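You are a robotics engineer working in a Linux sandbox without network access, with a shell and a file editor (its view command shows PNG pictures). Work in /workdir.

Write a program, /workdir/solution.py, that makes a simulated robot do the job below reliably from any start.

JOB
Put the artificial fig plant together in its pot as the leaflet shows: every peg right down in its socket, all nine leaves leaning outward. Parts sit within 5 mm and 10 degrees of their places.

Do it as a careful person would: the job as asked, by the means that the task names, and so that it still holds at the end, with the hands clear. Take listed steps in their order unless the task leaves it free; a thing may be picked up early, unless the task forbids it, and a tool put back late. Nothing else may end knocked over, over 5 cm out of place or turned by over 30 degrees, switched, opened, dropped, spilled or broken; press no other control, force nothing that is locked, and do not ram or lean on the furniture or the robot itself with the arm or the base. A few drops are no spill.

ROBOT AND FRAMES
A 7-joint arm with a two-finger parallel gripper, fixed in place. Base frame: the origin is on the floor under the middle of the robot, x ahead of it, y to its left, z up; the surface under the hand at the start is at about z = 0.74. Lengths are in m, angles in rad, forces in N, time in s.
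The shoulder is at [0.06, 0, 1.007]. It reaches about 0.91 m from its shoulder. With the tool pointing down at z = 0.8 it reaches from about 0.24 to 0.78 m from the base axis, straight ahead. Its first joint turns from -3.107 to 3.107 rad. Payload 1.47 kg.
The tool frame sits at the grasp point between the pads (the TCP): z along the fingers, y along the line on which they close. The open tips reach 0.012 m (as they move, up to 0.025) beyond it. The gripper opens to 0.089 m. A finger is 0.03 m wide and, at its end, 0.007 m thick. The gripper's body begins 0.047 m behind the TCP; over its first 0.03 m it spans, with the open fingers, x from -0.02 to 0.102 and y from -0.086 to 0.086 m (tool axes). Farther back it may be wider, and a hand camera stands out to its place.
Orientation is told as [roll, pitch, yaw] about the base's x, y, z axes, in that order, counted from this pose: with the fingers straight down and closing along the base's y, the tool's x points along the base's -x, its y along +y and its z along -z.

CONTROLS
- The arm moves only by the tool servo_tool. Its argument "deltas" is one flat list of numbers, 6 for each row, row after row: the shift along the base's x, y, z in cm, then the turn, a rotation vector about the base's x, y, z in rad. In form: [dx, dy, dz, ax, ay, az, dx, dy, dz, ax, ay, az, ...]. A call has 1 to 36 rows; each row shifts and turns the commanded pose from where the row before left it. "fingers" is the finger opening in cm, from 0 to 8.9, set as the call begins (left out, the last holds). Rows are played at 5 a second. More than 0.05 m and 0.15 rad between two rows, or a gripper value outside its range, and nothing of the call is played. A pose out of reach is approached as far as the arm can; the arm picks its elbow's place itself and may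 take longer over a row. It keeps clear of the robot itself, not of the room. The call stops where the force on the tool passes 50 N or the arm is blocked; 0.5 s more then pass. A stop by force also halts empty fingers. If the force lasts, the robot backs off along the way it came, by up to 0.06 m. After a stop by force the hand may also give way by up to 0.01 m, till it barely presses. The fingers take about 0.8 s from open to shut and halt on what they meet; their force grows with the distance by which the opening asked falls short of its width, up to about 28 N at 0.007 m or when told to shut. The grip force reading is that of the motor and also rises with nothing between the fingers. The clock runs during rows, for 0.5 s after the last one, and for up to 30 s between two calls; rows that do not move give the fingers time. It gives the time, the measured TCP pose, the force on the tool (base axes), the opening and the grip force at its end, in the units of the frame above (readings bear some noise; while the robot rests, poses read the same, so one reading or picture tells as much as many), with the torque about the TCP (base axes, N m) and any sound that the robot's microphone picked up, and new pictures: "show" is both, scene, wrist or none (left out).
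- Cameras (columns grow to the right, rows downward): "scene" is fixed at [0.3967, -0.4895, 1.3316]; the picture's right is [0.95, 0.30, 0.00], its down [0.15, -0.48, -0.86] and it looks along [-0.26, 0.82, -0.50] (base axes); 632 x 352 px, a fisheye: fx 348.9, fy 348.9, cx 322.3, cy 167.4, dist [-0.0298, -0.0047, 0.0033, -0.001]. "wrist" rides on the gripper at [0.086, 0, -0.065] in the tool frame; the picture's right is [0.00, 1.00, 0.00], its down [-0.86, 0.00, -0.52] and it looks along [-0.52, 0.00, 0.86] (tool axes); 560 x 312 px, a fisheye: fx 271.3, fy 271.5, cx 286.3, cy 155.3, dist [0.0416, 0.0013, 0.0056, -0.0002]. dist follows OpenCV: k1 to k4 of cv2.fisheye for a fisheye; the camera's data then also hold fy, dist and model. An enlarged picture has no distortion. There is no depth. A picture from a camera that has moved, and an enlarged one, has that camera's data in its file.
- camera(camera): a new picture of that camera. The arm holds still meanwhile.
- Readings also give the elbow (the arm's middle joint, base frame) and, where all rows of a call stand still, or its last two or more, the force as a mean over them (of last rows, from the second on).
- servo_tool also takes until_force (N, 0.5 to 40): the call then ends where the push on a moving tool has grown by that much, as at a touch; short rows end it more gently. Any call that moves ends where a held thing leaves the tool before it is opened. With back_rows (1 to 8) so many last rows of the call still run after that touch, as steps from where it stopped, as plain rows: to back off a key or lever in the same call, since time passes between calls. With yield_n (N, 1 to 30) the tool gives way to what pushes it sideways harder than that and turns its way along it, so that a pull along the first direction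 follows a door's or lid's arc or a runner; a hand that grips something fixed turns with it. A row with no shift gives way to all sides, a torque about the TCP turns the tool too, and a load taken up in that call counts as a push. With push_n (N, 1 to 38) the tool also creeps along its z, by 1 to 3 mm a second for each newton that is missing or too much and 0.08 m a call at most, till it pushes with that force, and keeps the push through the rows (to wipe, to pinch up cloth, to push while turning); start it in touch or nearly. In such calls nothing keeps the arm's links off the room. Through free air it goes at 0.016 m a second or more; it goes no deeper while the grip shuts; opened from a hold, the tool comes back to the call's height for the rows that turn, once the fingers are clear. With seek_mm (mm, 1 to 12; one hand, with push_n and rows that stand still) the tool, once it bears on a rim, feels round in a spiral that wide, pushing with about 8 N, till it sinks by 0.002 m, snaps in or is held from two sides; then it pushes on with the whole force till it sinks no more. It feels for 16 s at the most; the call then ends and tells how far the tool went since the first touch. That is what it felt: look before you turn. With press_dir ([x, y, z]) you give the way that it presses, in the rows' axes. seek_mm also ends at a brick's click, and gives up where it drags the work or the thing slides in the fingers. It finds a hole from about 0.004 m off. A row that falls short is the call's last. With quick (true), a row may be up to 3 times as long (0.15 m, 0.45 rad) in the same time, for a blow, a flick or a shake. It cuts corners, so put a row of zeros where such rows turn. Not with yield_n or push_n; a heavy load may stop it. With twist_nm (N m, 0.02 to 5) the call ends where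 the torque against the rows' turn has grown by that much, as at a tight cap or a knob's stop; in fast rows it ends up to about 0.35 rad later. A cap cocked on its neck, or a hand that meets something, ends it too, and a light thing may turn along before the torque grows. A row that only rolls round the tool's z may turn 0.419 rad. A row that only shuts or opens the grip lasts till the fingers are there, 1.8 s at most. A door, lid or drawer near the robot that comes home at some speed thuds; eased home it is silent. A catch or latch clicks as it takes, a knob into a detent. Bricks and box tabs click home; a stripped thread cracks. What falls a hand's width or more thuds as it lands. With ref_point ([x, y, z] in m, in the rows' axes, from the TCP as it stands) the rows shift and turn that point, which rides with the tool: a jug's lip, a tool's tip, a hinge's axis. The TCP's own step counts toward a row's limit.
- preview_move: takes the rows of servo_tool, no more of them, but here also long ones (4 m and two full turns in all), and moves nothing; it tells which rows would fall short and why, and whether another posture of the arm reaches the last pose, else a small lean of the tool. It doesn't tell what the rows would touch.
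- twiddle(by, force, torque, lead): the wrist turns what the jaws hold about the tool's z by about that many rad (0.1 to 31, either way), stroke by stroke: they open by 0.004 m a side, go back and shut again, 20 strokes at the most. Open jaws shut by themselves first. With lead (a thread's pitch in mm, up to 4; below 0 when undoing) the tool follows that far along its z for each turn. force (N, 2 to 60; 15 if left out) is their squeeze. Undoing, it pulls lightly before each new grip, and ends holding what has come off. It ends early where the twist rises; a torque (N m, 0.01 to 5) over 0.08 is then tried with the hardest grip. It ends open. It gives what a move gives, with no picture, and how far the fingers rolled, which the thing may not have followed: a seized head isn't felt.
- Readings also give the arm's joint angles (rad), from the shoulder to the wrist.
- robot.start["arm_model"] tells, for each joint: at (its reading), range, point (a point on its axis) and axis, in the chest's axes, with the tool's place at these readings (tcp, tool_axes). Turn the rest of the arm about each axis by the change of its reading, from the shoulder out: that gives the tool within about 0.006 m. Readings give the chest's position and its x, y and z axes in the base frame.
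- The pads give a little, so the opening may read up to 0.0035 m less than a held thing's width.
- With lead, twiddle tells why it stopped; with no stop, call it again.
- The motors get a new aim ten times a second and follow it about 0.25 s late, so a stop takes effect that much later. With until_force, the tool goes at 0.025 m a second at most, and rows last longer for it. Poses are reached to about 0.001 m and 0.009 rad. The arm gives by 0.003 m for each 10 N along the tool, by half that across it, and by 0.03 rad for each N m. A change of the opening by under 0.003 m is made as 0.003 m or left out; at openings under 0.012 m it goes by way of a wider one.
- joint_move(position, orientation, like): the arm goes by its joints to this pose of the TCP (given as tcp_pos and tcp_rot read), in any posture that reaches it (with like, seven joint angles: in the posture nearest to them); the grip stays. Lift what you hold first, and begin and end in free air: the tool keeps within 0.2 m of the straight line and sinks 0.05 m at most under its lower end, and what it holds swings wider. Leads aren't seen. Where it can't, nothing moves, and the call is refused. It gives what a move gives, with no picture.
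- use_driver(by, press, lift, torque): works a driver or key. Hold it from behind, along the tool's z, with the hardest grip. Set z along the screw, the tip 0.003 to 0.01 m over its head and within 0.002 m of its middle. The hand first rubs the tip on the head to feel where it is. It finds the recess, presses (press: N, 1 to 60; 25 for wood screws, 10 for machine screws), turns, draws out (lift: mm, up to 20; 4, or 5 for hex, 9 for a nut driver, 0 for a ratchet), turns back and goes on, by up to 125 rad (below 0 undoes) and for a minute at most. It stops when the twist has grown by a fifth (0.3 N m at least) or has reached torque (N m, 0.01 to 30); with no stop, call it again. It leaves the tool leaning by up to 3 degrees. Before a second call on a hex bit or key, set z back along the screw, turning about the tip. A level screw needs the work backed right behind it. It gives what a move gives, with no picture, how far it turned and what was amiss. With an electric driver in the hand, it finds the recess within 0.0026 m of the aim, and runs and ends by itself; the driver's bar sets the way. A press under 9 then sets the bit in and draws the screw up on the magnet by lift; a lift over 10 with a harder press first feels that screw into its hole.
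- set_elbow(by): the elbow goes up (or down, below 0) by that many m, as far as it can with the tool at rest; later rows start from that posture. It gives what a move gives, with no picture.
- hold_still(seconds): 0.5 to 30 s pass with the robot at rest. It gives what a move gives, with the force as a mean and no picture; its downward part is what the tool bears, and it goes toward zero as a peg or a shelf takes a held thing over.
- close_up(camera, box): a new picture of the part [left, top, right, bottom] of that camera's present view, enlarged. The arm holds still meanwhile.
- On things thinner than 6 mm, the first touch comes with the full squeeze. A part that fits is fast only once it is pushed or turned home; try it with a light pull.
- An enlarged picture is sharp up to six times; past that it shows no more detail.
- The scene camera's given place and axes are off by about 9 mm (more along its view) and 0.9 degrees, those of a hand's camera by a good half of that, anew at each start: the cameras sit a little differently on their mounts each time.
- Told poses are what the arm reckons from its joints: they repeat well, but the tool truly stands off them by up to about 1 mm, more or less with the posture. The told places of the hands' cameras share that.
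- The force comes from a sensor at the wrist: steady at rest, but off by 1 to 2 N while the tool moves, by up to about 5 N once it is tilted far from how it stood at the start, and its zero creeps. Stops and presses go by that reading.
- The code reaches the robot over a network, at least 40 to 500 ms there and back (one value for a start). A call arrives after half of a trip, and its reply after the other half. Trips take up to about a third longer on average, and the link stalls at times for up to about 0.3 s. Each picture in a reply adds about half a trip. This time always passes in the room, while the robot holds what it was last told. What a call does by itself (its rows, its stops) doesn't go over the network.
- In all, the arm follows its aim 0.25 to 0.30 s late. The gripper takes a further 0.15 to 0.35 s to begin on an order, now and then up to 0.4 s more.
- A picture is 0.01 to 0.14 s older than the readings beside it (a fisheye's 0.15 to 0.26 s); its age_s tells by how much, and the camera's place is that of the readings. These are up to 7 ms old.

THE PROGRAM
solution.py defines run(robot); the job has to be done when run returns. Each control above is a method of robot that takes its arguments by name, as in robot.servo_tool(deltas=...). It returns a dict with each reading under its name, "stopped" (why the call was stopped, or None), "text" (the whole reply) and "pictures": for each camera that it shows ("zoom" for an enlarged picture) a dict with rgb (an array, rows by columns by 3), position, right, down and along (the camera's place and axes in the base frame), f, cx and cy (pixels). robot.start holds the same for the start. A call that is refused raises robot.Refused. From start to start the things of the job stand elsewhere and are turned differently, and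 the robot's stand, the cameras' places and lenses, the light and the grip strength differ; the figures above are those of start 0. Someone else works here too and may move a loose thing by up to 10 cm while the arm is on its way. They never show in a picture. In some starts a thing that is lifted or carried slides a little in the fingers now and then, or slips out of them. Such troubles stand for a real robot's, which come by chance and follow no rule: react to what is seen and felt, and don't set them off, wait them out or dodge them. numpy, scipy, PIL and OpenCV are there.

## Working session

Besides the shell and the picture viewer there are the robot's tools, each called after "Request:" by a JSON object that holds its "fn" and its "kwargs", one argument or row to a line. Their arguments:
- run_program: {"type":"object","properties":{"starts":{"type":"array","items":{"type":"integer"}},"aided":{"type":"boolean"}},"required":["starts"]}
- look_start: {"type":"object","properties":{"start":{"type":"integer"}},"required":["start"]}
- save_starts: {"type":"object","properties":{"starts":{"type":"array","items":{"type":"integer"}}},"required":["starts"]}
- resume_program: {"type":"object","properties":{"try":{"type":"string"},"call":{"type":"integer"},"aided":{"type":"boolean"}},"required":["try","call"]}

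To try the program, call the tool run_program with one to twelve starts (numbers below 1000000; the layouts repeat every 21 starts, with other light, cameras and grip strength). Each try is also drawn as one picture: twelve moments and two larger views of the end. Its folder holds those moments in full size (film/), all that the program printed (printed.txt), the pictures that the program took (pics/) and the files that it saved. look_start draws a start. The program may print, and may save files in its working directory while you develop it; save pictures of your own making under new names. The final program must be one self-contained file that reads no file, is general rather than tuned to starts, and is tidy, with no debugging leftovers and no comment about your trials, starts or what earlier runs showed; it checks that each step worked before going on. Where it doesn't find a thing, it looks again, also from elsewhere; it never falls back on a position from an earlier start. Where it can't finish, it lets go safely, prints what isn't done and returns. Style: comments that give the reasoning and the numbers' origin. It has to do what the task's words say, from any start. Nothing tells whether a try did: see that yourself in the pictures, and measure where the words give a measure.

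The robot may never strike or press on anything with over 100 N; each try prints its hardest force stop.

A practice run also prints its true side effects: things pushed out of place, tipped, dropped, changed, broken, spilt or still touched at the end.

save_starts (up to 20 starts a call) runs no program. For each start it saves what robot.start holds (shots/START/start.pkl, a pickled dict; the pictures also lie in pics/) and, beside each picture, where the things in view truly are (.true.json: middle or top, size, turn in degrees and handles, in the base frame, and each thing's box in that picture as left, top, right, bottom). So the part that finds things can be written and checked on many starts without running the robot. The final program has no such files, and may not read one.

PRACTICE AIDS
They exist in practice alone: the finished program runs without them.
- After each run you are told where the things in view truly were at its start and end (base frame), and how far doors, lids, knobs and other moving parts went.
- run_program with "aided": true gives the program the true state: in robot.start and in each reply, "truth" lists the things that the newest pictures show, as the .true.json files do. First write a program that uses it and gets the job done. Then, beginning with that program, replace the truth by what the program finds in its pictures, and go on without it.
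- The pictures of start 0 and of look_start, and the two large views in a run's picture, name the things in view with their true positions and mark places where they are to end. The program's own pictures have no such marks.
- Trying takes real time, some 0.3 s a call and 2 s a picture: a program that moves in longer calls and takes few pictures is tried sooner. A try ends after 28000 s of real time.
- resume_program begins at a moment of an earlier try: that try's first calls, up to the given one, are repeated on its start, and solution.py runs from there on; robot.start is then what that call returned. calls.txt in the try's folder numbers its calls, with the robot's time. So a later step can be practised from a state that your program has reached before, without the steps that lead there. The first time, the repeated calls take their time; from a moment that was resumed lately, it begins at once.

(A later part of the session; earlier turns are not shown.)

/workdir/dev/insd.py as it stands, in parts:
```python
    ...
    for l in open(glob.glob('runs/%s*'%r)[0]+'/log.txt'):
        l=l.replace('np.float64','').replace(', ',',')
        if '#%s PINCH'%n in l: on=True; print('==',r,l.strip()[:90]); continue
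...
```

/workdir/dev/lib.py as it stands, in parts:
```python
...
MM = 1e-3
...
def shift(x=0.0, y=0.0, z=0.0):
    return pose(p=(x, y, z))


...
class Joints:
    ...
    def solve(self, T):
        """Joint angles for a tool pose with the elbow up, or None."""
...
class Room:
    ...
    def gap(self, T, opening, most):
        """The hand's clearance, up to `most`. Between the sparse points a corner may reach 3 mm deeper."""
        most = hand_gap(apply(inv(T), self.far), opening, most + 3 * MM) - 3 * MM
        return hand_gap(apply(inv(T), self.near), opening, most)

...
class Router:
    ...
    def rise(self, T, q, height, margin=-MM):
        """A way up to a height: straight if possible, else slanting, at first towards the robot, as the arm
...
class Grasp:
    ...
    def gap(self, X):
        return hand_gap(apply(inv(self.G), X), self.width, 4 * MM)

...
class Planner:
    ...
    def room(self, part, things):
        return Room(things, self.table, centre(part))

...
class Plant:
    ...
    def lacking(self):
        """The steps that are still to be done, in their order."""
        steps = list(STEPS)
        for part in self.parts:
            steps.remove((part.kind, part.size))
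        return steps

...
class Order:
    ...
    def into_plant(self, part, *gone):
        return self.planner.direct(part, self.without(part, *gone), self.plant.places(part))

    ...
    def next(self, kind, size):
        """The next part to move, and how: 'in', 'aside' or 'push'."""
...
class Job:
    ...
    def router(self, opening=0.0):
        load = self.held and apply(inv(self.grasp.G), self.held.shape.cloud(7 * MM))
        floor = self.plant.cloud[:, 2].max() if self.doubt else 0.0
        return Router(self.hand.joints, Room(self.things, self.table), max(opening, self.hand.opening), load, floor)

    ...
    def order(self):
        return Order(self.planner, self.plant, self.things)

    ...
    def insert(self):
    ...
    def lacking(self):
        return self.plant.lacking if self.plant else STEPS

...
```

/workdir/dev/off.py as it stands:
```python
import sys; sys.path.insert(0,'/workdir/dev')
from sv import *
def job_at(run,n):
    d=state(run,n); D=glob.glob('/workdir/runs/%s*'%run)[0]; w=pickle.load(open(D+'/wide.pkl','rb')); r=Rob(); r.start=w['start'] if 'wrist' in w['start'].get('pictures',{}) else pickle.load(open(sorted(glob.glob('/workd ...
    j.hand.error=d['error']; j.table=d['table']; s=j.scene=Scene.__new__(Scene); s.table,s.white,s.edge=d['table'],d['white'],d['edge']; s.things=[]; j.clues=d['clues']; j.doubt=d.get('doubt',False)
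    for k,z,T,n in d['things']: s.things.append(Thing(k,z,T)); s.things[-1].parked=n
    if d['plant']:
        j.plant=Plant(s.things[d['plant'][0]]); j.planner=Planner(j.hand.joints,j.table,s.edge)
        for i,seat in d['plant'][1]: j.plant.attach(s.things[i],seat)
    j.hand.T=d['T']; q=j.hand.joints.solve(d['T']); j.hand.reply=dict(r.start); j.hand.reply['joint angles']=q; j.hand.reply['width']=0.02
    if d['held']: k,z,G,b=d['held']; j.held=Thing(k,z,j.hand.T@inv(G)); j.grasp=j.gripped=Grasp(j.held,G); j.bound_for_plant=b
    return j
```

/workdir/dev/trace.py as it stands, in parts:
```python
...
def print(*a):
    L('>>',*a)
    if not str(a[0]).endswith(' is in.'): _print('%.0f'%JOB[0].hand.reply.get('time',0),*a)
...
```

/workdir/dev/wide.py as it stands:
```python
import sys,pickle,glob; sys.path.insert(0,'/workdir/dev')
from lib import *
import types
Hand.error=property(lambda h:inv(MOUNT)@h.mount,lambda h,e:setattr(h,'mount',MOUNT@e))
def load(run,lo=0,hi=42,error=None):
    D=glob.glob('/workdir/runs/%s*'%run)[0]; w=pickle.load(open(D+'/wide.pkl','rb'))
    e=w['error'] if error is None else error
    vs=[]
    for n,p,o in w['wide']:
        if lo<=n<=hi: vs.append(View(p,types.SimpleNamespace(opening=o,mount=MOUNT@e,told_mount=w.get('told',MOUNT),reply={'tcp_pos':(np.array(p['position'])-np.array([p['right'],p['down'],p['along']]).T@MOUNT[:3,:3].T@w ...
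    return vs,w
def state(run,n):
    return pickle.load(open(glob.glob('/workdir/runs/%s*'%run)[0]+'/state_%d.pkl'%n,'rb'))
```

Request:
{"fn": "run_program", "kwargs": {
  "starts": [106,110,111,109,115,116,117,118],
  "aided": true
}}

```text
start 106: the program ran to its end; ended at 917 s after 701 calls; force stops 0; side effects: none; picture: runs/036_start106/film.png
truly, at the start (base frame, m): white plant pot middle [0.496, -0.13, 0.784], turned -95.0 degrees; gravel bed middle [0.309, -0.127, 0.748], turned -119.0 degrees; long trunk piece middle [0.361, 0.007, 0.782], turned -101.0 degrees; large plastic leaf middle [0.602, 0.092, 0.744], turned 68.0 degrees; large plastic leaf middle [0.527, 0.243, 0.797], turned 0.0 degrees; large plastic leaf middle [0.608, 0.386, 0.744], turned -26.0 degrees; medium trunk piece middle [0.274, 0.224, 0.777], turned 17.0 degrees; medium plastic leaf middle [0.551, -0.346, 0.8], turned 0.0 degrees; medium plastic leaf middle [0.551, -0.426, 0.8], turned 0.0 degrees; medium plastic leaf middle [0.551, -0.506, 0.8], turned 0.0 degrees; short trunk piece middle [0.375, 0.238, 0.778], turned 153.0 degrees; small plastic leaf middle [0.394, -0.254, 0.744], turned -24.0 degrees; small plastic leaf middle [0.293, -0.345, 0.744], turned 45.0 degrees; small plastic leaf middle [0.391, -0.471, 0.759], turned -4.0 degrees; plastic bud middle [0.388, -0.522, 0.784], turned -90.0 degrees
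truly, at the end (base frame, m): white plant pot middle [0.496, -0.13, 0.784], turned -95.0 degrees; gravel bed middle [0.496, -0.13, 0.82], turned -155.0 degrees; long trunk piece middle [0.504, -0.126, 0.851], turned 24.0 degrees; large plastic leaf middle [0.578, -0.092, 0.909], turned 24.0 degrees; large plastic leaf middle [0.422, -0.077, 0.909], turned 144.0 degrees; large plastic leaf middle [0.487, -0.219, 0.909], turned -96.0 degrees; medium trunk piece middle [0.489, -0.133, 0.91], turned 24.0 degrees; medium plastic leaf middle [0.502, -0.061, 0.967], turned 84.0 degrees; medium plastic leaf middle [0.552, -0.171, 0.967], turned -36.0 degrees; medium plastic leaf middle [0.433, -0.159, 0.967], turned -156.0 degrees; short trunk piece middle [0.502, -0.127, 0.961], turned 24.0 degrees; small plastic leaf middle [0.542, -0.109, 1.011], turned 24.0 degrees; small plastic leaf middle [0.49, -0.18, 1.011], turned -96.0 degrees; small plastic leaf middle [0.455, -0.1, 1.011], turned 144.0 degrees; plastic bud middle [0.496, -0.129, 1.013], turned -60.0 degrees; leaflet middle [0.726, -0.266, 0.873], turned -91.0 degrees
917 The plant is complete.
lacking 0 cpu 54 MB 280 171

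start 110: the program ran to its end; ended at 582 s after 440 calls; force stops 0; side effects: none; picture: runs/036_start110/film.png
truly, at the start (base frame, m): white plant pot middle [0.445, 0.411, 0.784], turned -30.0 degrees; gravel bed middle [0.305, 0.322, 0.748], turned 8.0 degrees; long trunk piece middle [-0.054, 0.586, 0.782], turned 112.0 degrees; large plastic leaf middle [0.347, 0.562, 0.744], turned 157.0 degrees; large plastic leaf middle [0.192, 0.75, 0.797], turned 45.0 degrees; large plastic leaf middle [0.129, 0.812, 0.797], turned 45.0 degrees; medium trunk piece middle [0.059, 0.438, 0.777], turned 97.0 degrees; medium plastic leaf middle [0.604, 0.337, 0.8], turned 42.0 degrees; medium plastic leaf middle [0.657, 0.277, 0.8], turned 42.0 degrees; medium plastic leaf middle [0.71, 0.218, 0.8], turned 42.0 degrees; short trunk piece middle [0.014, 0.73, 0.778], turned -27.0 degrees; small plastic leaf middle [0.443, 0.26, 0.747], turned -7.0 degrees; small plastic leaf middle [0.485, 0.115, 0.745], turned -20.0 degrees; small plastic leaf middle [0.629, 0.18, 0.749], turned -53.0 degrees; plastic bud middle [0.599, 0.097, 0.784], turned -48.0 degrees; stem holder middle [0.117, 0.675, 0.753], turned -45.0 degrees
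truly, at the end (base frame, m): white plant pot middle [0.528, 0.467, 0.784], turned -26.0 degrees; gravel bed middle [0.529, 0.467, 0.82], turned 41.0 degrees; long trunk piece middle [0.528, 0.475, 0.851], turned 94.0 degrees; large plastic leaf middle [0.523, 0.557, 0.909], turned 94.0 degrees; large plastic leaf middle [0.609, 0.426, 0.909], turned -26.0 degrees; large plastic leaf middle [0.453, 0.417, 0.909], turned -146.0 degrees; medium trunk piece middle [0.059, 0.438, 0.777], turned 97.0 degrees; medium plastic leaf middle [0.003, 0.552, 0.744], turned 150.0 degrees; medium plastic leaf middle [0.67, 0.01, 0.744], turned 0.0 degrees; short trunk piece middle [0.014, 0.731, 0.778], turned -27.0 degrees; small plastic leaf middle [0.166, 0.449, 0.744], turned -150.0 degrees; small plastic leaf middle [0.485, 0.115, 0.745], turned -20.0 degrees; small plastic leaf middle [0.629, 0.18, 0.749], turned -53.0 degrees; plastic bud middle [0.599, 0.097, 0.784], turned -48.0 degrees; leaflet middle [0.711, 0.535, 0.873], turned -40.0 degrees; stem holder middle [0.589, 0.217, 0.753], turned -48.0 degrees
121 Setback: the plant is not where it was.
175 Setback: the pot had moved.
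582 Setback: no free way for the hand.
582 Setback: no free way for the hand.
582 Setback: no free way for the hand.
582 Setback: no free way for the hand.
582 Setback: no free way for the hand.
582 Setback: no free way for the hand.
582 Setback: no free way for the hand.
582 Setback: no free way for the hand.
582 Setback: no free way for the hand.
582 Setback: no free way for the hand.
582 Setback: no free way for the hand.
582 Setback: no free way for the hand.
582 Not done. Still to be put in: medium trunk, medium leaf, medium leaf, medium leaf, short trunk, small leaf, small leaf, small leaf, bud
lacking 9 cpu 145 MB 308 161

start 111: the program ran to its end; ended at 890 s after 704 calls; force stops 0; side effects: none; picture: runs/036_start111/film.png
truly, at the start (base frame, m): white plant pot middle [0.55, -0.06, 0.784], turned -92.0 degrees; gravel bed middle [0.407, -0.06, 0.748], turned 157.0 degrees; long trunk piece middle [0.388, 0.425, 0.782], turned -109.0 degrees; large plastic leaf middle [0.657, 0.121, 0.744], turned -78.0 degrees; large plastic leaf middle [0.581, 0.255, 0.797], turned 0.0 degrees; large plastic leaf middle [0.728, 0.412, 0.744], turned -5.0 degrees; medium trunk piece middle [0.456, 0.23, 0.782], turned 72.0 degrees; medium plastic leaf middle [0.612, -0.249, 0.752], turned -76.0 degrees; medium plastic leaf middle [0.586, -0.335, 0.754], turned 148.0 degrees; medium plastic leaf middle [0.585, -0.468, 0.753], turned 156.0 degrees; short trunk piece middle [0.393, 0.064, 0.774], turned 93.0 degrees; small plastic leaf middle [0.383, -0.24, 0.744], turned 15.0 degrees; small plastic leaf middle [0.31, -0.309, 0.744], turned 114.0 degrees; small plastic leaf middle [0.488, -0.371, 0.797], turned -4.0 degrees; plastic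 bud middle [0.458, -0.433, 0.784], turned -94.0 degrees; stem holder middle [0.537, -0.342, 0.753], turned -94.0 degrees
truly, at the end (base frame, m): white plant pot middle [0.55, -0.06, 0.784], turned -92.0 degrees; gravel bed middle [0.551, -0.06, 0.82], turned 125.0 degrees; long trunk piece middle [0.55, -0.069, 0.851], turned -92.0 degrees; large plastic leaf middle [0.63, -0.018, 0.909], turned 28.0 degrees; large plastic leaf middle [0.474, -0.013, 0.909], turned 148.0 degrees; large plastic leaf middle [0.547, -0.15, 0.909], turned -92.0 degrees; medium trunk piece middle [0.551, -0.053, 0.91], turned -92.0 degrees; medium plastic leaf middle [0.61, -0.097, 0.967], turned -32.0 degrees; medium plastic leaf middle [0.49, -0.094, 0.967], turned -152.0 degrees; medium plastic leaf middle [0.553, 0.009, 0.967], turned 88.0 degrees; short trunk piece middle [0.557, -0.058, 0.961], turned 28.0 degrees; small plastic leaf middle [0.55, -0.112, 1.011], turned -92.0 degrees; small plastic leaf middle [0.508, -0.034, 1.011], turned 148.0 degrees; small plastic leaf middle [0.596, -0.036, 1.011], turned 28.0 degrees; plastic bud middle [0.551, -0.06, 1.013], turned -5.0 degrees
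890 The plant is complete.
lacking 0 cpu 61 MB 281 171

start 109: the program ran to its end; ended at 1116 s after 868 calls; force stops 0; side effects: none; picture: runs/036_start109/film.png
truly, at the start (base frame, m): white plant pot middle [0.545, 0.135, 0.784], turned 37.0 degrees; gravel bed middle [0.553, -0.032, 0.748], turned 91.0 degrees; long trunk piece middle [0.37, 0.052, 0.782], turned -136.0 degrees; large plastic leaf middle [0.585, 0.266, 0.797], turned 2.0 degrees; large plastic leaf middle [0.582, 0.354, 0.797], turned 2.0 degrees; large plastic leaf middle [0.575, 0.547, 0.744], turned 144.0 degrees; medium trunk piece middle [0.754, 0.403, 0.777], turned 169.0 degrees; medium plastic leaf middle [0.615, -0.138, 0.744], turned -160.0 degrees; medium plastic leaf middle [0.554, -0.283, 0.8], turned -6.0 degrees; medium plastic leaf middle [0.545, -0.362, 0.8], turned -6.0 degrees; short trunk piece middle [0.337, 0.61, 0.764], turned 130.0 degrees; small plastic leaf middle [0.472, -0.09, 0.744], turned 6.0 degrees; small plastic leaf middle [0.527, -0.21, 0.759], turned 9.0 degrees; small plastic leaf middle [0.415, -0.299, 0.797], turned -6.0 degrees; plastic bud middle [0.381, -0.36, 0.784], turned -96.0 degrees; stem holder middle [0.476, 0.351, 0.753], turned -88.0 degrees
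truly, at the end (base frame, m): white plant pot middle [0.545, 0.135, 0.784], turned 37.0 degrees; gravel bed middle [0.546, 0.135, 0.82], turned 67.0 degrees; long trunk piece middle [0.537, 0.139, 0.851], turned 156.0 degrees; large plastic leaf middle [0.464, 0.173, 0.909], turned 156.0 degrees; large plastic leaf middle [0.554, 0.046, 0.909], turned -84.0 degrees; large plastic leaf middle [0.619, 0.188, 0.909], turned 36.0 degrees; medium trunk piece middle [0.539, 0.131, 0.91], turned 35.0 degrees; medium plastic leaf middle [0.609, 0.107, 0.967], turned -25.0 degrees; medium plastic leaf middle [0.539, 0.205, 0.967], turned 95.0 degrees; medium plastic leaf middle [0.489, 0.096, 0.967], turned -145.0 degrees; short trunk piece middle [0.546, 0.129, 0.961], turned -86.0 degrees; small plastic leaf middle [0.549, 0.085, 1.011], turned -86.0 degrees; small plastic leaf middle [0.588, 0.164, 1.011], turned 34.0 degrees; small plastic leaf middle [0.5, 0.158, 1.011], turned 154.0 degrees; plastic bud middle [0.546, 0.136, 1.013], turned 16.0 degrees
208 Setback: the small leaf slipped out of the fingers.
425 Setback: no free way for the hand.
538 Setback: the arm stopped short.
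540 Setback: the arm stopped short.
929 Setback: the bud slipped out of the fingers.
968 Setback: the hand met something.
992 Setback: the bud had to be pushed free.
1116 The plant is complete.
lacking 0 cpu 85 MB 301 187

start 115: the program ran to its end; ended at 976 s after 649 calls; force stops 0; side effects: none; picture: runs/036_start115/film.png
truly, at the start (base frame, m): white plant pot middle [0.448, -0.024, 0.784], turned 176.0 degrees; gravel bed middle [0.295, -0.035, 0.748], turned -92.0 degrees; long trunk piece middle [0.689, 0.357, 0.782], turned 132.0 degrees; large plastic leaf middle [0.487, 0.106, 0.797], turned -12.0 degrees; large plastic leaf middle [0.506, 0.192, 0.797], turned -12.0 degrees; large plastic leaf middle [0.505, 0.311, 0.745], turned -105.0 degrees; medium trunk piece middle [0.364, 0.232, 0.782], turned 92.0 degrees; medium plastic leaf middle [0.548, -0.197, 0.744], turned -4.0 degrees; medium plastic leaf middle [0.581, -0.292, 0.744], turned 85.0 degrees; medium plastic leaf middle [0.484, -0.427, 0.755], turned 147.0 degrees; short trunk piece middle [0.304, 0.454, 0.774], turned 60.0 degrees; small plastic leaf middle [0.416, -0.198, 0.744], turned -43.0 degrees; small plastic leaf middle [0.323, -0.273, 0.757], turned 31.0 degrees; small plastic leaf middle [0.432, -0.313, 0.759], turned 52.0 degrees; plastic bud middle [0.343, -0.47, 0.784], turned -90.0 degrees; stem holder middle [0.416, -0.374, 0.753], turned -90.0 degrees
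truly, at the end (base frame, m): white plant pot middle [0.448, -0.024, 0.784], turned 176.0 degrees; gravel bed middle [0.448, -0.024, 0.82], turned -109.0 degrees; long trunk piece middle [0.453, -0.017, 0.851], turned 56.0 degrees; large plastic leaf middle [0.499, 0.051, 0.909], turned 56.0 degrees; large plastic leaf middle [0.358, -0.017, 0.909], turned 176.0 degrees; large plastic leaf middle [0.488, -0.105, 0.909], turned -64.0 degrees; medium trunk piece middle [0.456, -0.024, 0.91], turned 176.0 degrees; medium plastic leaf middle [0.409, -0.081, 0.967], turned -124.0 degrees; medium plastic leaf middle [0.417, 0.038, 0.967], turned 116.0 degrees; medium plastic leaf middle [0.517, -0.029, 0.967], turned -4.0 degrees; short trunk piece middle [0.451, -0.03, 0.961], turned -64.0 degrees; small plastic leaf middle [0.398, -0.02, 1.011], turned 176.0 degrees; small plastic leaf middle [0.477, 0.018, 1.011], turned 56.0 degrees; small plastic leaf middle [0.47, -0.07, 1.011], turned -64.0 degrees; plastic bud middle [0.448, -0.024, 1.013], turned 159.0 degrees
976 The plant is complete.
lacking 0 cpu 51 MB 278 175

start 116: the program ran to its end; ended at 892 s after 669 calls; force stops 0; side effects: none; picture: runs/036_start116/film.png
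truly, at the start (base frame, m): white plant pot middle [0.544, -0.113, 0.784], turned -164.0 degrees; gravel bed middle [0.248, -0.287, 0.748], turned 102.0 degrees; long trunk piece middle [0.393, 0.051, 0.782], turned 75.0 degrees; large plastic leaf middle [0.621, 0.093, 0.744], turned -122.0 degrees; large plastic leaf middle [0.531, 0.255, 0.797], turned 0.0 degrees; large plastic leaf middle [0.711, 0.291, 0.744], turned -6.0 degrees; medium trunk piece middle [0.4, 0.153, 0.782], turned 19.0 degrees; medium plastic leaf middle [0.612, -0.24, 0.744], turned 17.0 degrees; medium plastic leaf middle [0.518, -0.351, 0.8], turned 1.0 degrees; medium plastic leaf middle [0.476, -0.465, 0.754], turned -177.0 degrees; short trunk piece middle [0.513, 0.068, 0.774], turned 3.0 degrees; small plastic leaf middle [0.385, -0.159, 0.744], turned -40.0 degrees; small plastic leaf middle [0.366, -0.273, 0.759], turned 150.0 degrees; small plastic leaf middle [0.383, -0.385, 0.797], turned 1.0 degrees; plastic bud middle [0.357, -0.45, 0.784], turned -89.0 degrees; stem holder middle [0.425, 0.255, 0.753], turned -90.0 degrees
truly, at the end (base frame, m): white plant pot middle [0.544, -0.113, 0.784], turned -164.0 degrees; gravel bed middle [0.544, -0.113, 0.82], turned 106.0 degrees; long trunk piece middle [0.535, -0.115, 0.851], turned -164.0 degrees; large plastic leaf middle [0.565, -0.025, 0.909], turned 76.0 degrees; large plastic leaf middle [0.457, -0.138, 0.909], turned -164.0 degrees; large plastic leaf middle [0.609, -0.175, 0.909], turned -44.0 degrees; medium trunk piece middle [0.542, -0.12, 0.91], turned 76.0 degrees; medium plastic leaf middle [0.528, -0.18, 0.967], turned -104.0 degrees; medium plastic leaf middle [0.61, -0.093, 0.967], turned 16.0 degrees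; medium plastic leaf middle [0.494, -0.065, 0.967], turned 136.0 degrees; short trunk piece middle [0.549, -0.117, 0.961], turned -43.0 degrees; small plastic leaf middle [0.496, -0.128, 1.011], turned -163.0 degrees; small plastic leaf middle [0.581, -0.148, 1.011], turned -43.0 degrees; small plastic leaf middle [0.556, -0.063, 1.011], turned 77.0 degrees; plastic bud middle [0.544, -0.113, 1.013], turned 67.0 degrees
892 The plant is complete.
lacking 0 cpu 54 MB 300 170

start 117: the program ran to its end; ended at 1162 s after 757 calls; force stops 0; side effects: none; picture: runs/036_start117/film.png
truly, at the start (base frame, m): white plant pot middle [0.557, -0.105, 0.784], turned -54.0 degrees; gravel bed middle [0.359, -0.004, 0.748], turned 98.0 degrees; long trunk piece middle [0.598, 0.042, 0.787], turned -128.0 degrees; large plastic leaf middle [0.722, 0.06, 0.797], turned 11.0 degrees; large plastic leaf middle [0.705, 0.146, 0.797], turned 11.0 degrees; large plastic leaf middle [0.497, 0.412, 0.744], turned 16.0 degrees; medium trunk piece middle [0.362, 0.442, 0.777], turned -139.0 degrees; medium plastic leaf middle [0.609, -0.244, 0.744], turned -8.0 degrees; medium plastic leaf middle [0.557, -0.37, 0.747], turned -65.0 degrees; medium plastic leaf middle [0.638, -0.519, 0.744], turned 55.0 degrees; short trunk piece middle [0.394, 0.14, 0.774], turned -77.0 degrees; small plastic leaf middle [0.436, -0.1, 0.744], turned 56.0 degrees; small plastic leaf middle [0.29, -0.383, 0.736], turned -180.0 degrees; small plastic leaf middle [0.418, -0.445, 0.797], turned 2.0 degrees; plastic bud middle [0.393, -0.51, 0.784], turned -88.0 degrees; stem holder middle [0.463, -0.412, 0.753], turned -88.0 degrees
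truly, at the end (base frame, m): white plant pot middle [0.557, -0.105, 0.784], turned -54.0 degrees; gravel bed middle [0.557, -0.104, 0.82], turned 96.0 degrees; long trunk piece middle [0.562, -0.112, 0.851], turned -53.0 degrees; large plastic leaf middle [0.591, -0.022, 0.909], turned 67.0 degrees; large plastic leaf middle [0.467, -0.115, 0.909], turned -173.0 degrees; large plastic leaf middle [0.611, -0.177, 0.909], turned -53.0 degrees; medium trunk piece middle [0.564, -0.104, 0.91], turned -173.0 degrees; medium plastic leaf middle [0.515, -0.049, 0.967], turned 127.0 degrees; medium plastic leaf middle [0.53, -0.168, 0.967], turned -113.0 degrees; medium plastic leaf middle [0.625, -0.096, 0.967], turned 7.0 degrees; short trunk piece middle [0.56, -0.109, 0.961], turned -53.0 degrees; small plastic leaf middle [0.576, -0.057, 1.011], turned 67.0 degrees; small plastic leaf middle [0.587, -0.144, 1.011], turned -53.0 degrees; small plastic leaf middle [0.506, -0.111, 1.011], turned -173.0 degrees; plastic bud middle [0.556, -0.104, 1.013], turned -119.0 degrees; stem holder middle [0.601, 0.126, 0.753], turned -79.0 degrees
336 Setback: the medium leaf had to be pushed free.
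1162 The plant is complete.
lacking 0 cpu 76 MB 283 178

start 118: the program ran to its end; ended at 962 s after 750 calls; force stops 0; side effects: none; picture: runs/036_start118/film.png
truly, at the start (base frame, m): white plant pot middle [0.462, 0.333, 0.784], turned -52.0 degrees; gravel bed middle [0.565, 0.417, 0.748], turned -49.0 degrees; long trunk piece middle [0.529, 0.2, 0.782], turned -165.0 degrees; large plastic leaf middle [0.363, 0.529, 0.797], turned 45.0 degrees; large plastic leaf middle [0.324, 0.659, 0.744], turned 137.0 degrees; large plastic leaf middle [0.254, 0.781, 0.744], turned 58.0 degrees; medium trunk piece middle [0.372, 0.248, 0.777], turned -157.0 degrees; medium plastic leaf middle [0.611, 0.293, 0.744], turned 118.0 degrees; medium plastic leaf middle [0.731, 0.106, 0.8], turned 48.0 degrees; medium plastic leaf middle [0.813, -0.001, 0.755], turned 177.0 degrees; short trunk piece middle [0.065, 0.627, 0.774], turned 53.0 degrees; small plastic leaf middle [0.545, 0.057, 0.759], turned 17.0 degrees; small plastic leaf middle [0.615, 0.027, 0.797], turned 48.0 degrees; small plastic leaf middle [0.744, -0.06, 0.747], turned -55.0 degrees; plastic bud middle [0.692, -0.079, 0.784], turned -42.0 degrees; stem holder middle [0.226, 0.516, 0.753], turned -45.0 degrees
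truly, at the end (base frame, m): white plant pot middle [0.462, 0.333, 0.784], turned -52.0 degrees; gravel bed middle [0.462, 0.333, 0.82], turned -14.0 degrees; long trunk piece middle [0.465, 0.341, 0.851], turned 68.0 degrees; large plastic leaf middle [0.497, 0.416, 0.909], turned 68.0 degrees; large plastic leaf middle [0.373, 0.32, 0.909], turned -172.0 degrees; large plastic leaf middle [0.517, 0.262, 0.909], turned -52.0 degrees; medium trunk piece middle [0.458, 0.339, 0.91], turned -52.0 degrees; medium plastic leaf middle [0.437, 0.269, 0.967], turned -112.0 degrees; medium plastic leaf middle [0.531, 0.343, 0.967], turned 8.0 degrees; medium plastic leaf middle [0.419, 0.387, 0.967], turned 128.0 degrees; short trunk piece middle [0.465, 0.339, 0.961], turned 69.0 degrees; small plastic leaf middle [0.494, 0.293, 1.011], turned -51.0 degrees; small plastic leaf middle [0.481, 0.381, 1.011], turned 69.0 degrees; small plastic leaf middle [0.412, 0.326, 1.011], turned -171.0 degrees; plastic bud middle [0.463, 0.333, 1.013], turned 158.0 degrees
962 The plant is complete.
lacking 0 cpu 80 MB 406 171
```

```bash
cd /workdir; tail -70 runs/036_start110/log.txt | sed 's/np.float64//g; s/, /,/g; s/  */ /g' | cut -c1-260; ls runs/036_start110/state* | tail -30
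```

```text
 559.8 #420 servo 3 {} p [0.2758,0.2805,0.961] F [0.1,0.3,0.1] w 0.0122 q [0.95,-0.14,0.23,2.23,-0.4,1.4,2.35]
 559.8 #420 truth large plastic leaf [0.25,0.324,0.924] 41
 561.6 #421 joint 0 {} p [0.3568,0.3656,0.9713] F [-0.1,0.1,-0.4] w 0.0122 q [0.86,0.22,0.12,1.73,-0.18,1.47,1.27] like [-0.01,0.0,0.01,0.0,-0.01,-0.0,0.01]
 561.6 #421 truth large plastic leaf [0.296,0.378,0.962] 23
 563.7 #422 joint 0 {} p [0.4656,0.4151,0.9606] F [-0.1,0.0,-0.2] w 0.0122 q [0.76,0.58,0.03,1.23,0.04,1.54,0.2] like [-0.02,-0.0,0.02,0.0,-0.01,-0.0,0.01]
 563.7 #422 truth large plastic leaf [0.413,0.38,0.968] 2
 565.8 #424 servo 5 {} p [0.5093,0.4549,0.9368] F [0.1,-0.1,-0.3] w 0.0122 q [0.76,0.95,0.03,0.67,0.03,1.72,0.19]
 565.8 #424 truth large plastic leaf [0.458,0.419,0.944] 2
 567.6 #425 @ reset
 567.6 #425 fit long trunk r5.0 a 0.96 [-0.01,-0.08,0.06,-0.09,-0.14,-0.08]
 567.6 #425 fit large leaf r2.0 a 0.98 [-0.22,-0.0,-0.0,-0.32,0.27,0.02]
 567.6 #425 offset [0.6,-0.51,30.03] rot [-0.4,-0.2,0.4] terr [-0.4,1.2,-0.1]
 567.6 #426 servo 4 {'until_force': 10} p [0.5104,0.4548,0.9318] F [0.2,0.3,-0.1] w 0.0122 q [0.77,0.95,0.02,0.69,0.02,1.71,0.2]
 567.6 #426 truth large plastic leaf [0.458,0.42,0.939] 2
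 569.4 #427 @ [0.13,0.29,-0.32] aim [0.13,0.28,-0.32]
 569.4 #427 fit long trunk r3.0 a 0.98 [-0.13,0.3,-0.29,0.01,-0.02,0.05]
 569.4 #427 fit large leaf r2.0 a 0.99 [-0.21,0.02,-0.0,-0.33,0.23,-0.03]
 569.4 #427 offset [-0.35,0.28,24.89] rot [0.2,-0.2,-0.1] terr [-0.4,0.8,0.5]
 569.4 #427 LOWER (0,0,0)
 569.4 #428 servo 5 {'until_force': 10} p [0.5092,0.4548,0.9246] F [0.0,-0.2,0.0] w 0.0122 q [0.76,0.92,0.03,0.77,0.02,1.66,0.2]
 569.4 #428 truth large plastic leaf [0.457,0.42,0.932] 1
 571.4 #429 @ [-0.27,0.27,0.05] aim [-0.4,-0.02,0.36]
 571.4 #429 fit long trunk r1.5 a 0.97 [-0.05,-0.32,0.03,-0.02,0.03,-0.03]
 571.4 #429 fit large leaf r2.0 a 0.97 [-0.19,0.01,-0.0,-0.35,0.35,-0.12]
 571.4 #429 offset [0.21,-0.68,17.67] rot [-0.3,0.2,-0.0] terr [-0.7,0.5,0.9]
 571.4 #430 servo 4 {'until_force': 10} p [0.5102,0.4549,0.9246] F [0.2,-0.1,0.2] w 0.0122 q [0.77,0.94,0.02,0.73,0.02,1.68,0.2]
 573.2 #431 @ [0.05,0.63,0.25] aim [0.32,0.36,0.21]
 573.2 #431 fit long trunk r1.5 a 0.98 [-0.05,0.13,0.05,-0.01,0.03,-0.0]
 573.2 #431 fit large leaf r2.0 a 0.97 [-0.17,0.02,-0.0,-0.25,0.31,-0.11]
 573.2 #431 offset [-0.43,0.1,17.55] rot [0.1,-0.1,-0.1] terr [-0.6,0.8,0.7]
 573.2 #432 servo 21 {'until_force': 5} p [0.5083,0.4537,0.9054] F [-0.1,-0.6,0.7] w 0.0122 stopped in row 20: the force on the tool changed by as much q [0.76,0.91,0.03,0.84,0.02,1.6,0.2]
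 573.2 #432 truth large plastic leaf [0.456,0.419,0.913] 2
 578.0 #433 @ reset
 578.0 #433 fit long trunk r3.0 a 0.95 [0.19,-0.24,-0.13,0.01,-1.83,0.03]
 578.0 #433 fit large leaf r2.0 a 0.95 [-0.21,-0.04,0.0,-0.19,-0.14,-0.24]
 578.0 #433 offset [0.62,-0.38,-0.04] rot [-0.0,-2.4,-0.2] terr [-0.5,0.6,0.1]
 578.0 #433 LET_GO 0.0173
 578.0 #434 servo 1 {'fingers': 1.73} p [0.5083,0.455,0.9056] F [0.1,-0.5,0.2] w 0.0173 q [0.77,0.92,0.03,0.83,0.02,1.61,0.2]
 578.0 #434 truth large plastic leaf [0.453,0.417,0.909] 3
 579.6 #435 servo 9 {} p [0.5141,0.4586,0.938] F [0.3,0.1,0.3] w 0.0173 q [0.77,1.12,0.03,0.37,0.01,1.86,0.2]
 582.1 #436 @ [0.08,0.8,-0.46] aim [0.08,0.8,-0.47]
 582.1 #436 fit long trunk r6.0 a 0.96 [-0.11,-0.23,0.03,0.07,-0.08,-0.2]
 582.1 #436 fit large leaf r3.0 a 0.97 [0.03,-0.15,0.23,0.68,-0.11,-0.04]
 582.1 #436 sits large leaf [0.05,-0.15,0.23,0.68,3.89,-0.07] lean 4.0
 582.1 #436 >> The large leaf is in.
 582.1 #436 TAKE medium trunk [0.056 0.445 0.759] tilt 0 True
 582.1 #436 >> Setback: no free way for the hand.
 582.1 #436 TAKE medium trunk [0.056 0.445 0.759] tilt 0 True
 582.1 #436 >> Setback: no free way for the hand.
 582.1 #436 TAKE medium trunk [0.056 0.445 0.759] tilt 0 True
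 582.1 #436 >> Setback: no free way for the hand.
 582.1 #436 TAKE medium trunk [0.056 0.445 0.759] tilt 0 True
 582.1 #436 >> Setback: no free way for the hand.
 582.1 #436 TAKE medium trunk [0.056 0.445 0.759] tilt 0 True
 582.1 #436 >> Setback: no free way for the hand.
 582.1 #436 TAKE medium trunk [0.056 0.445 0.759] tilt 0 True
 582.1 #436 >> Setback: no free way for the hand.
 582.1 #436 TAKE medium trunk [0.056 0.445 0.759] tilt 0 True
 582.1 #436 >> Setback: no free way for the hand.
 582.1 #436 TAKE medium trunk [0.056 0.445 0.759] tilt 0 True
 582.1 #436 >> Setback: no free way for the hand.
 582.1 #436 TAKE medium trunk [0.056 0.445 0.759] tilt 0 True
 582.1 #436 >> Setback: no free way for the hand.
 582.1 #436 TAKE medium trunk [0.056 0.445 0.759] tilt 0 True
 582.1 #436 >> Setback: no free way for the hand.
 582.1 #436 TAKE medium trunk [0.056 0.445 0.759] tilt 0 True
 582.1 #436 >> Setback: no free way for the hand.
 582.1 #436 TAKE medium trunk [0.056 0.445 0.759] tilt 0 True
 582.1 #436 >> Setback: no free way for the hand.
 582.1 #436 >> Not done. Still to be put in: medium trunk,medium leaf,medium leaf,medium leaf,short trunk,small leaf,small leaf,small leaf,bud
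runs/036_start110/state_104.pkl
runs/036_start110/state_115.pkl
runs/036_start110/state_148.pkl
runs/036_start110/state_158.pkl
runs/036_start110/state_191.pkl
runs/036_start110/state_225.pkl
runs/036_start110/state_252.pkl
runs/036_start110/state_280.pkl
runs/036_start110/state_307.pkl
runs/036_start110/state_341.pkl
runs/036_start110/state_372.pkl
runs/036_start110/state_405.pkl
runs/036_start110/state_436.pkl
runs/036_start110/state_65.pkl
runs/036_start110/state_84.pkl
```

```bash
cd /workdir; grep -n -B12 -A6 -E "no free way|stopped short" runs/036_start109/log.txt | sed 's/np.float64//g; s/, /,/g; s/  */ /g' | cut -c1-260
```

```text
538- 419.7 #356 @ [0.14,0.13,-0.06] aim [0.36,-0.07,-0.35]
539- 419.7 #356 fit large leaf r1.5 a 0.97 [0.96,0.98] [0.06,0.14,-0.13,-0.02,-0.03,0.04]
540- 419.7 #356 PINCH large leaf [0.627 0.509 0.753] tilt 41 spin -24 pitch 48
541- 419.7 #357 servo 1 {'fingers': 0.0} p [0.6208,0.5058,0.78] F [0.7,1.1,0.4] w 0.0122 q [0.7,1.06,0.0,1.05,0.21,0.77,1.5]
542- 421.2 #358 servo 8 {} p [0.6207,0.5062,0.825] F [0.7,1.1,-0.3] w 0.0122 q [0.7,0.99,-0.0,1.04,0.2,0.84,1.51]
543- 421.2 #358 truth large plastic leaf [0.575,0.547,0.789] 41
544- 423.4 #359 @ [-0.32,0.43,0.1] aim [-0.47,0.3,0.16]
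545- 423.4 #359 fit large leaf r2.0 a 1.00 [0.03,0.04,-0.01,0.3,0.13,-0.45]
546- 423.4 #359 PARK
547- 423.4 #360 servo 2 {} p [0.6205,0.5052,0.8898] F [0.5,1.2,-0.4] w 0.0122 q [0.7,0.92,-0.01,0.97,0.19,0.98,1.54]
548- 423.4 #360 truth large plastic leaf [0.575,0.546,0.854] 41
549- 425.0 #360 REFUSED joint_move it found no way there; nothing moved {'position': [0.5040727370262319,0.5314853087845037,0.8815388738828132],'orientation': [0.08012235635333598,0.05761366035366988,-1.9080543161239234],'like': [0.9039054696105594,0.814273186
550: 425.0 #360 >> Setback: no free way for the hand.
551- 425.0 #360 PARK
552- 425.0 #362 servo 6 {} p [0.544,0.5161,0.8253] F [0.7,0.9,0.4] w 0.0122 q [0.74,0.79,0.07,1.4,0.16,0.69,1.49]
553- 425.0 #362 truth large plastic leaf [0.495,0.552,0.789] 41
554- 429.4 #363 @ [-0.43,0.34,-0.08] aim [-0.1,-0.08,-0.18]
555- 429.4 #363 fit large leaf r2.0 a 1.00 [0.05,0.02,-0.0,0.36,0.18,-0.42]
556- 429.4 #364 servo 4 {'until_force': 4} p [0.5439,0.5161,0.787] F [1.1,1.1,-0.2] w 0.0122 q [0.72,0.85,0.08,1.41,0.18,0.62,1.46]
--
696- 526.2 #434 sits medium trunk [0.02,-0.4,-1.44,1.16,0.32,0.0] lean 0.4
697- 526.2 #434 >> The medium trunk is in.
698- 526.2 #434 TAKE medium leaf [ 0.63 -0.181 0.751] tilt 52 True
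699- 526.2 #435 servo 1 {} p [0.5506,0.1561,1.03] F [0.2,-0.2,0.9] w 0.0263 q [0.45,0.31,-0.02,1.45,-0.27,1.6,2.26]
700- 527.9 #436 joint 0 {} p [0.5794,-0.0426,1.0242] F [0.6,-0.1,1.5] w 0.0263 q [-0.08,0.46,0.02,1.23,-0.04,1.77,-0.18] like [-0.01,-0.0,0.02,0.0,-0.01,-0.0,0.01]
701- 531.4 #437 joint 0 {} p [0.5325,-0.2411,1.0297] F [1.3,1.1,0.6] w 0.0263 q [-0.61,0.61,0.06,1.0,0.19,1.94,-2.62] like [-0.02,0.0,0.04,-0.0,-0.02,0.0,0.01]
702- 535.0 #439 servo 8 {'fingers': 2.03} p [0.5898,-0.2654,0.8533] F [0.3,1.7,10.5] w 0.0313 q [-0.59,0.94,0.07,0.96,0.16,1.66,-2.65]
703- 535.0 #439 truth medium plastic leaf [0.562,-0.284,0.797] 13
704- 535.0 #439 truth medium plastic leaf [0.55,-0.363,0.8] 8
705- 535.0 #439 truth small plastic leaf [0.42,-0.3,0.808] 8
706- 535.0 #439 truth plastic bud [0.385,-0.36,0.797] 5
707- 535.0 #439 truth stem holder [0.466,-0.273,0.76] 5
708: 537.9 #439 >> Setback: the arm stopped short.
709- 537.9 #439 TAKE medium leaf [ 0.63 -0.181 0.751] tilt 52 True
710- 537.9 #440 servo 3 {} p [0.5874,-0.2663,0.9234] F [1.0,1.1,0.9] w 0.0202 stopped in row 3: the held thing left the tool; the commande q [-0.6,0.93,0.08,0.77,0.16,1.85,-2.62]
711- 537.9 #440 truth stem holder [0.468,-0.272,0.753] 0
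712: 539.6 #440 >> Setback: the arm stopped short.
713- 539.6 #440 TAKE medium leaf [ 0.63 -0.181 0.751] tilt 52 True
714- 539.6 #442 servo 10 {'fingers': 2.03} p [0.6647,-0.1998,0.8962] F [0.5,0.7,0.0] w 0.0202 q [-0.3,0.64,-0.07,1.36,0.17,1.16,-1.67]
715- 542.7 #443 @ reset
716- 542.7 #444 @ [0.0,-0.0,-0.0] aim [0.0,-0.0,-0.01]
717- 542.7 #444 fit medium leaf r6.0 a 0.97 [-0.71,0.08,0.24,-0.09,0.05,-0.2]
718- 542.7 #445 joint 0 {} p [0.5917,-0.1934,0.8902] F [1.0,1.2,0.3] w 0.0202 q [-0.48,0.74,0.04,1.2,0.23,1.6,-2.58] like [-0.02,-0.0,0.03,0.01,-0.02,-0.01,0.01]
```

```bash
cd /workdir; grep -n -E "things|Setback|SEARCH|TAKE|PUSH|truth (medium pl|stem)" runs/036_start109/log.txt | sed 's/np.float64//g; s/, /,/g; s/  */ /g' | cut -c1-900 | head -70
```

```text
10: 0.0 #1 truth medium plastic leaf [0.615,-0.138,0.744] 54
11: 0.0 #1 truth medium plastic leaf [0.554,-0.283,0.8] 4
12: 0.0 #1 truth medium plastic leaf [0.545,-0.362,0.8] 4
18: 0.0 #1 truth stem holder [0.476,0.351,0.753] 0
27: 13.5 #12 truth stem holder [0.464,-0.273,0.753] 0
79: 71.9 #78 things pot [0.546 0.134 0.784] 0; holder [0.477 0.35 0.751] 0; holder [ 0.465 -0.275 0.752] 0; leaflet [ 0.832 -0.155 0.872] 0; medium leaf [ 0.616 -0.139 0.743] 55; large leaf [0.586 0.265 0.796] 4; large leaf [0.583 0.353 0.796] 4; small leaf [ 0.472 -0.09 0.743] 62; small leaf [ 0.527 -0.211 0.758] 63; medium leaf [ 0.546 -0.363 0.798] 3; medium leaf [ 0.555 -0.284 0.798] 4; large leaf [0.577 0.546 0.742] 41; small leaf [ 0.415 -0.301 0.796] 3; gravel bed [ 0.553 -0.033 0.747] 0; long trunk [0.37 0.051 0.781] 0; medium trunk [0.745 0.41 0.777] 1; short trunk [0.345 0.611 0.753] 64; bud [ 0.381 -0.362 0.783] 1; missing []
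99: 105.2 #96 TAKE gravel bed [ 0.553 -0.033 0.739] tilt 0 True
170: 143.5 #131 TAKE long trunk [0.377 0.057 0.758] tilt 0 True
232: 186.2 #163 TAKE small leaf [ 0.433 -0.095 0.749] tilt 62 False
255: 207.7 #181 >> Setback: the small leaf slipped out of the fingers.
273: 226.2 #196 SEARCH 
289: 247.0 #217 things holder [0.477 0.35 0.751] 0; holder [ 0.465 -0.275 0.752] 0; leaflet [ 0.832 -0.155 0.872] 0; medium leaf [ 0.616 -0.139 0.743] 55; large leaf [0.586 0.265 0.796] 4; large leaf [0.583 0.353 0.796] 4; small leaf [ 0.527 -0.211 0.758] 63; medium leaf [ 0.546 -0.363 0.798] 3; medium leaf [ 0.555 -0.284 0.798] 4; large leaf [0.577 0.546 0.742] 41; small leaf [ 0.415 -0.301 0.796] 3; medium trunk [0.745 0.41 0.777] 1; short trunk [0.345 0.611 0.753] 64; bud [ 0.381 -0.362 0.783] 1; small leaf [ 0.47 -0.089 0.743] 63; missing []
290: 247.0 #217 TAKE medium leaf [ 0.667 -0.136 0.751] tilt 55 False
309: 263.4 #232 truth medium plastic leaf [0.615,-0.137,0.789] 54
314: 265.6 #234 truth medium plastic leaf [0.615,-0.137,0.928] 54
316: 267.8 #235 truth medium plastic leaf [0.656,-0.223,0.926] 52
318: 271.0 #237 truth medium plastic leaf [0.656,-0.224,0.79] 52
322: 273.2 #239 truth medium plastic leaf [0.655,-0.224,0.751] 52
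324: 275.5 #240 truth medium plastic leaf [0.655,-0.224,0.744] 52
330: 281.6 #243 TAKE small leaf [ 0.431 -0.092 0.749] tilt 63 False
374: 315.7 #271 TAKE large leaf [0.53 0.263 0.766] tilt 4 True
439: 358.5 #304 TAKE large leaf [0.528 0.351 0.766] tilt 4 True
521: 403.4 #341 TAKE large leaf [0.628 0.51 0.752] tilt 41 False
550: 425.0 #360 >> Setback: no free way for the hand.
565: 437.9 #368 TAKE large leaf [0.55 0.52 0.753] tilt 41 True
625: 473.6 #398 TAKE medium trunk [0.748 0.403 0.759] tilt 1 True
698: 526.2 #434 TAKE medium leaf [ 0.63 -0.181 0.751] tilt 52 True
703: 535.0 #439 truth medium plastic leaf [0.562,-0.284,0.797] 13
704: 535.0 #439 truth medium plastic leaf [0.55,-0.363,0.8] 8
707: 535.0 #439 truth stem holder [0.466,-0.273,0.76] 5
708: 537.9 #439 >> Setback: the arm stopped short.
709: 537.9 #439 TAKE medium leaf [ 0.63 -0.181 0.751] tilt 52 True
711: 537.9 #440 truth stem holder [0.468,-0.272,0.753] 0
712: 539.6 #440 >> Setback: the arm stopped short.
713: 539.6 #440 TAKE medium leaf [ 0.63 -0.181 0.751] tilt 52 True
735: 555.7 #456 truth medium plastic leaf [0.597,-0.206,0.998] 52
737: 557.7 #457 truth medium plastic leaf [0.639,-0.074,1.014] 24
739: 559.2 #458 truth medium plastic leaf [0.607,0.107,1.038] 0
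741: 560.7 #460 truth medium plastic leaf [0.607,0.107,1.018] 0
747: 562.2 #462 truth medium plastic leaf [0.607,0.108,0.992] 0
754: 564.7 #464 truth medium plastic leaf [0.607,0.109,0.984] 1
770: 569.9 #470 truth medium plastic leaf [0.608,0.108,0.967] 1
777: 574.6 #472 truth medium plastic leaf [0.612,0.106,0.964] 5
784: 578.9 #474 TAKE medium leaf [ 0.515 -0.28 0.765] tilt 4 True
804: 598.3 #490 truth medium plastic leaf [0.559,-0.284,0.845] 3
809: 600.6 #492 truth medium plastic leaf [0.559,-0.284,1.035] 3
811: 602.7 #493 truth medium plastic leaf [0.549,0.198,1.069] 3
818: 607.5 #497 truth medium plastic leaf [0.545,0.203,0.992] 3
825: 612.1 #499 truth medium plastic leaf [0.543,0.202,0.985] 3
841: 617.3 #505 truth medium plastic leaf [0.543,0.202,0.981] 3
848: 619.9 #507 truth medium plastic leaf [0.543,0.206,0.982] 5
864: 625.3 #513 truth medium plastic leaf [0.541,0.204,0.967] 3
877: 634.5 #517 TAKE medium leaf [ 0.507 -0.359 0.765] tilt 3 True
901: 652.7 #536 truth medium plastic leaf [0.549,-0.363,0.845] 3
906: 655.0 #538 truth medium plastic leaf [0.549,-0.362,1.034] 3
908: 657.8 #539 truth medium plastic leaf [0.572,-0.06,1.037] 13
910: 660.2 #540 truth medium plastic leaf [0.5,0.099,1.075] 3
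917: 663.9 #544 truth medium plastic leaf [0.495,0.098,0.996] 3
924: 668.5 #546 truth medium plastic leaf [0.495,0.098,0.989] 3
930: 670.3 #548 truth medium plastic leaf [0.494,0.098,0.97] 3
937: 675.0 #550 truth medium plastic leaf [0.489,0.096,0.967] 2
944: 680.0 #552 TAKE short trunk [0.332 0.618 0.75 ] tilt 64 True
1015: 727.2 #588 TAKE small leaf [ 0.39 -0.298 0.765] tilt 3 True
1080: 769.8 #622 TAKE small leaf [ 0.349 -0.461 0.75 ] tilt 61 True
1139: 811.8 #653 TAKE small leaf [ 0.487 -0.209 0.764] tilt 63 False
1182: 855.1 #681 TAKE small leaf [ 0.63 -0.181 0.75 ] tilt 61 True
1249: 902.4 #716 TAKE bud [ 0.382 -0.362 0.765] tilt 1 True
1281: 928.9 #737 >> Setback: the bud slipped out of the fingers.
1282: 928.9 #737 SEARCH 
1297: 950.1 #756 things holder [0.477 0.35 0.751] 0; holder [ 0.465 -0.275 0.752] 0; leaflet [ 0.832 -0.155 0.872] 0; bud [ 0.425 -0.284 0.752] 86; missing []
```

```bash
cd /workdir; cat dev/sv.py | head -40; cat > tmp/r1.py <<'E'
import sys; sys.path.insert(0,'/workdir/dev')
from off import *
j=job_at('036_start110',436); h=j.hand
h.reply['joint angles']=[0.77,1.12,0.03,0.37,0.01,1.86,0.2]; h.reply['width']=0.0173
r=j.router(0.03)
print('T',h.T.round(3)); print('gap',r.room.gap(h.T,0.0173,0.03), 'low',h.joints.low.round(2),h.joints.high.round(2))
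for slack in (1,5,25):
    print(slack,[None if u is None else (u[0]-h.T)[:3,3].round(2).tolist() for u in [r.rise(h.T,h.q,j.table+z,-slack*MM) for z in (0,0.15,0.22,0.29,0.35,0.41,0.47)]])
part,how=j.order().next(*j.lacking[0]); print(part.name,how)
g=j.order().into_plant(part).grasp
for aside,back in ((0.08,0.08),(0.06,0.13)):
  for side in (1,-1):
    B=part.T@g.G@shift(0,side*aside,-back); qb=h.joints.solve(B); print(B[:3,3].round(3),None if qb is None else qb.round(2))
    if qb is not None: print('  ',[None if u is None else (u[0]-B)[:3,3].round(2).tolist() for u in [r.rise(B,qb,j.table+z) for z in (0,0.15,0.22,0.29,0.35,0.41,0.47)]])
j=job_at('036_start109',434); h=j.hand; r=j.router(0.0263)
part,how=j.order().next(*j.lacking[0]); print(part.name,how)
g=j.order().into_plant(part).grasp
for aside,back in ((0.08,0.08),(0.06,0.13),(0.04,0.06)):
  for side in (1,-1):
    B=part.T@g.G@shift(0,side*aside,-back); print(B[:3,3].round(3),[round(r.room.gap(shift(z=z)@B,0.0263,0.03)/MM,1) for z in (0,0.02,0.04)])
E
python tmp/r1.py
```

```text
import sys,re,time; sys.path.insert(0,'/workdir/dev')
from wide import *
def truths(run,upto):
    out=[]
    for l in open(glob.glob('/workdir/runs/%s*'%run)[0]+'/log.txt'):
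        m=re.search(r'#(\d+)\s+truth (.*) (\[.*\]) (\d+)',l)
        if m and int(m[1])<=upto: out.append((m[2].replace('plastic ','').replace(' piece','').replace('white plant ','').replace('stem ',''),np.array(eval(m[3])),int(m[4])))
    return out
def sweep_end(run):
    for l in open(glob.glob('/workdir/runs/%s*'%run)[0]+'/log.txt'):
        m=re.search(r'#(\d+) (SEARCH|GAUGE)',l)
        if m: return int(m[1])
class Rob: pass
def replay(run):
    n=sweep_end(run); vs,w=load(run,0,n); r=Rob(); r.start=w['start']; job=Job(r); job.search=lambda e:None
    def sweep():
        return vs
    job.sweep=sweep; job.survey(); return job,vs,truths(run,n)
if __name__=='__main__':
    for run in sys.argv[1:]:
        t0=time.time(); job,vs,tr=replay(run); bad=[]
        for name,c,tilt in tr:
            d=min([norm((t.middle-c)[:2 if name in('leaflet',) else 3]) for t in job.things if t.name==name]+[9])
            if d>(0.012 if 'trunk' in name or name=='leaflet' else 0.006): bad.append('%s %s %s'%(name,c[:2],'MISSING' if d>0.1 else '%.0fmm'%(d/MM)))
        print(run,len(vs),'views %.0fs'%(time.time()-t0),'edge',job.scene.edge.min(0).round(2),job.scene.edge.max(0).round(2),bad,'weak',[(t.name,round(t.agreement,2)) for t in job.things if t.agreement<0.65],flush=True)
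T [[ 0.813  0.556 -0.171  0.513]
 [ 0.544 -0.831 -0.117  0.458]
 [-0.207  0.002 -0.978  0.938]
 [ 0.     0.     0.     1.   ]]
gap 0.012815537578274035 low [-2.97 -1.94 -2.97  0.03 -2.97 -1.58 -2.97] [2.97 1.98 2.97 3.08 2.97 3.03 2.97]
1 [[0.0, 0.0, 0.0], [0.0, 0.0, 0.0], None, None, None, None, None]
5 [[0.0, 0.0, 0.0], [0.0, 0.0, 0.0], None, None, None, None, None]
25 [[0.0, 0.0, 0.0], [0.0, 0.0, 0.0], None, None, None, None, None]
medium trunk in
[0.124 0.402 0.907] [ 1.41 -0.13  0.    2.37  0.01  0.9   0.4 ]
   [[0.0, 0.0, 0.0], [0.0, 0.0, 0.0], [0.0, 0.0, 0.05], [0.0, 0.0, 0.12], [0.0, 0.0, 0.18], [0.0, 0.0, 0.24], [0.0, 0.0, 0.3]]
[-0.01   0.488  0.907] [1.71 0.14 0.   2.05 0.   0.95 0.71]
   [[0.0, 0.0, 0.0], [0.0, 0.0, 0.0], [0.0, 0.0, 0.05], [0.0, 0.0, 0.12], [0.0, 0.0, 0.18], [0.0, 0.0, 0.24], [0.0, 0.0, 0.3]]
[0.108 0.412 0.957] [ 1.45 -0.17  0.    2.25  0.01  1.05  0.45]
   [[0.0, 0.0, 0.0], [0.0, 0.0, 0.0], [0.0, 0.0, 0.0], [0.0, 0.0, 0.07], [0.0, 0.0, 0.13], [0.0, 0.0, 0.19], [0.0, 0.0, 0.25]]
[0.007 0.477 0.957] [1.68 0.04 0.   2.02 0.   1.08 0.67]
   [[0.0, 0.0, 0.0], [0.0, 0.0, 0.0], [0.0, 0.0, 0.0], [0.0, 0.0, 0.07], [0.0, 0.0, 0.13], [0.0, 0.0, 0.19], [0.0, 0.0, 0.25]]
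medium leaf in
[ 0.726 -0.186  0.848] [np.float64(13.0), np.float64(23.4), np.float64(30.0)]
[ 0.587 -0.266  0.848] [np.float64(-5.0), np.float64(1.4), np.float64(14.9)]
[ 0.719 -0.215  0.892] [np.float64(30.0), np.float64(30.0), np.float64(30.0)]
[ 0.616 -0.275  0.892] [np.float64(15.1), np.float64(30.0), np.float64(30.0)]
[ 0.686 -0.198  0.83 ] [np.float64(30.0), np.float64(30.0), np.float64(30.0)]
[ 0.617 -0.238  0.83 ] [np.float64(-2.9), np.float64(5.3), np.float64(12.0)]
```

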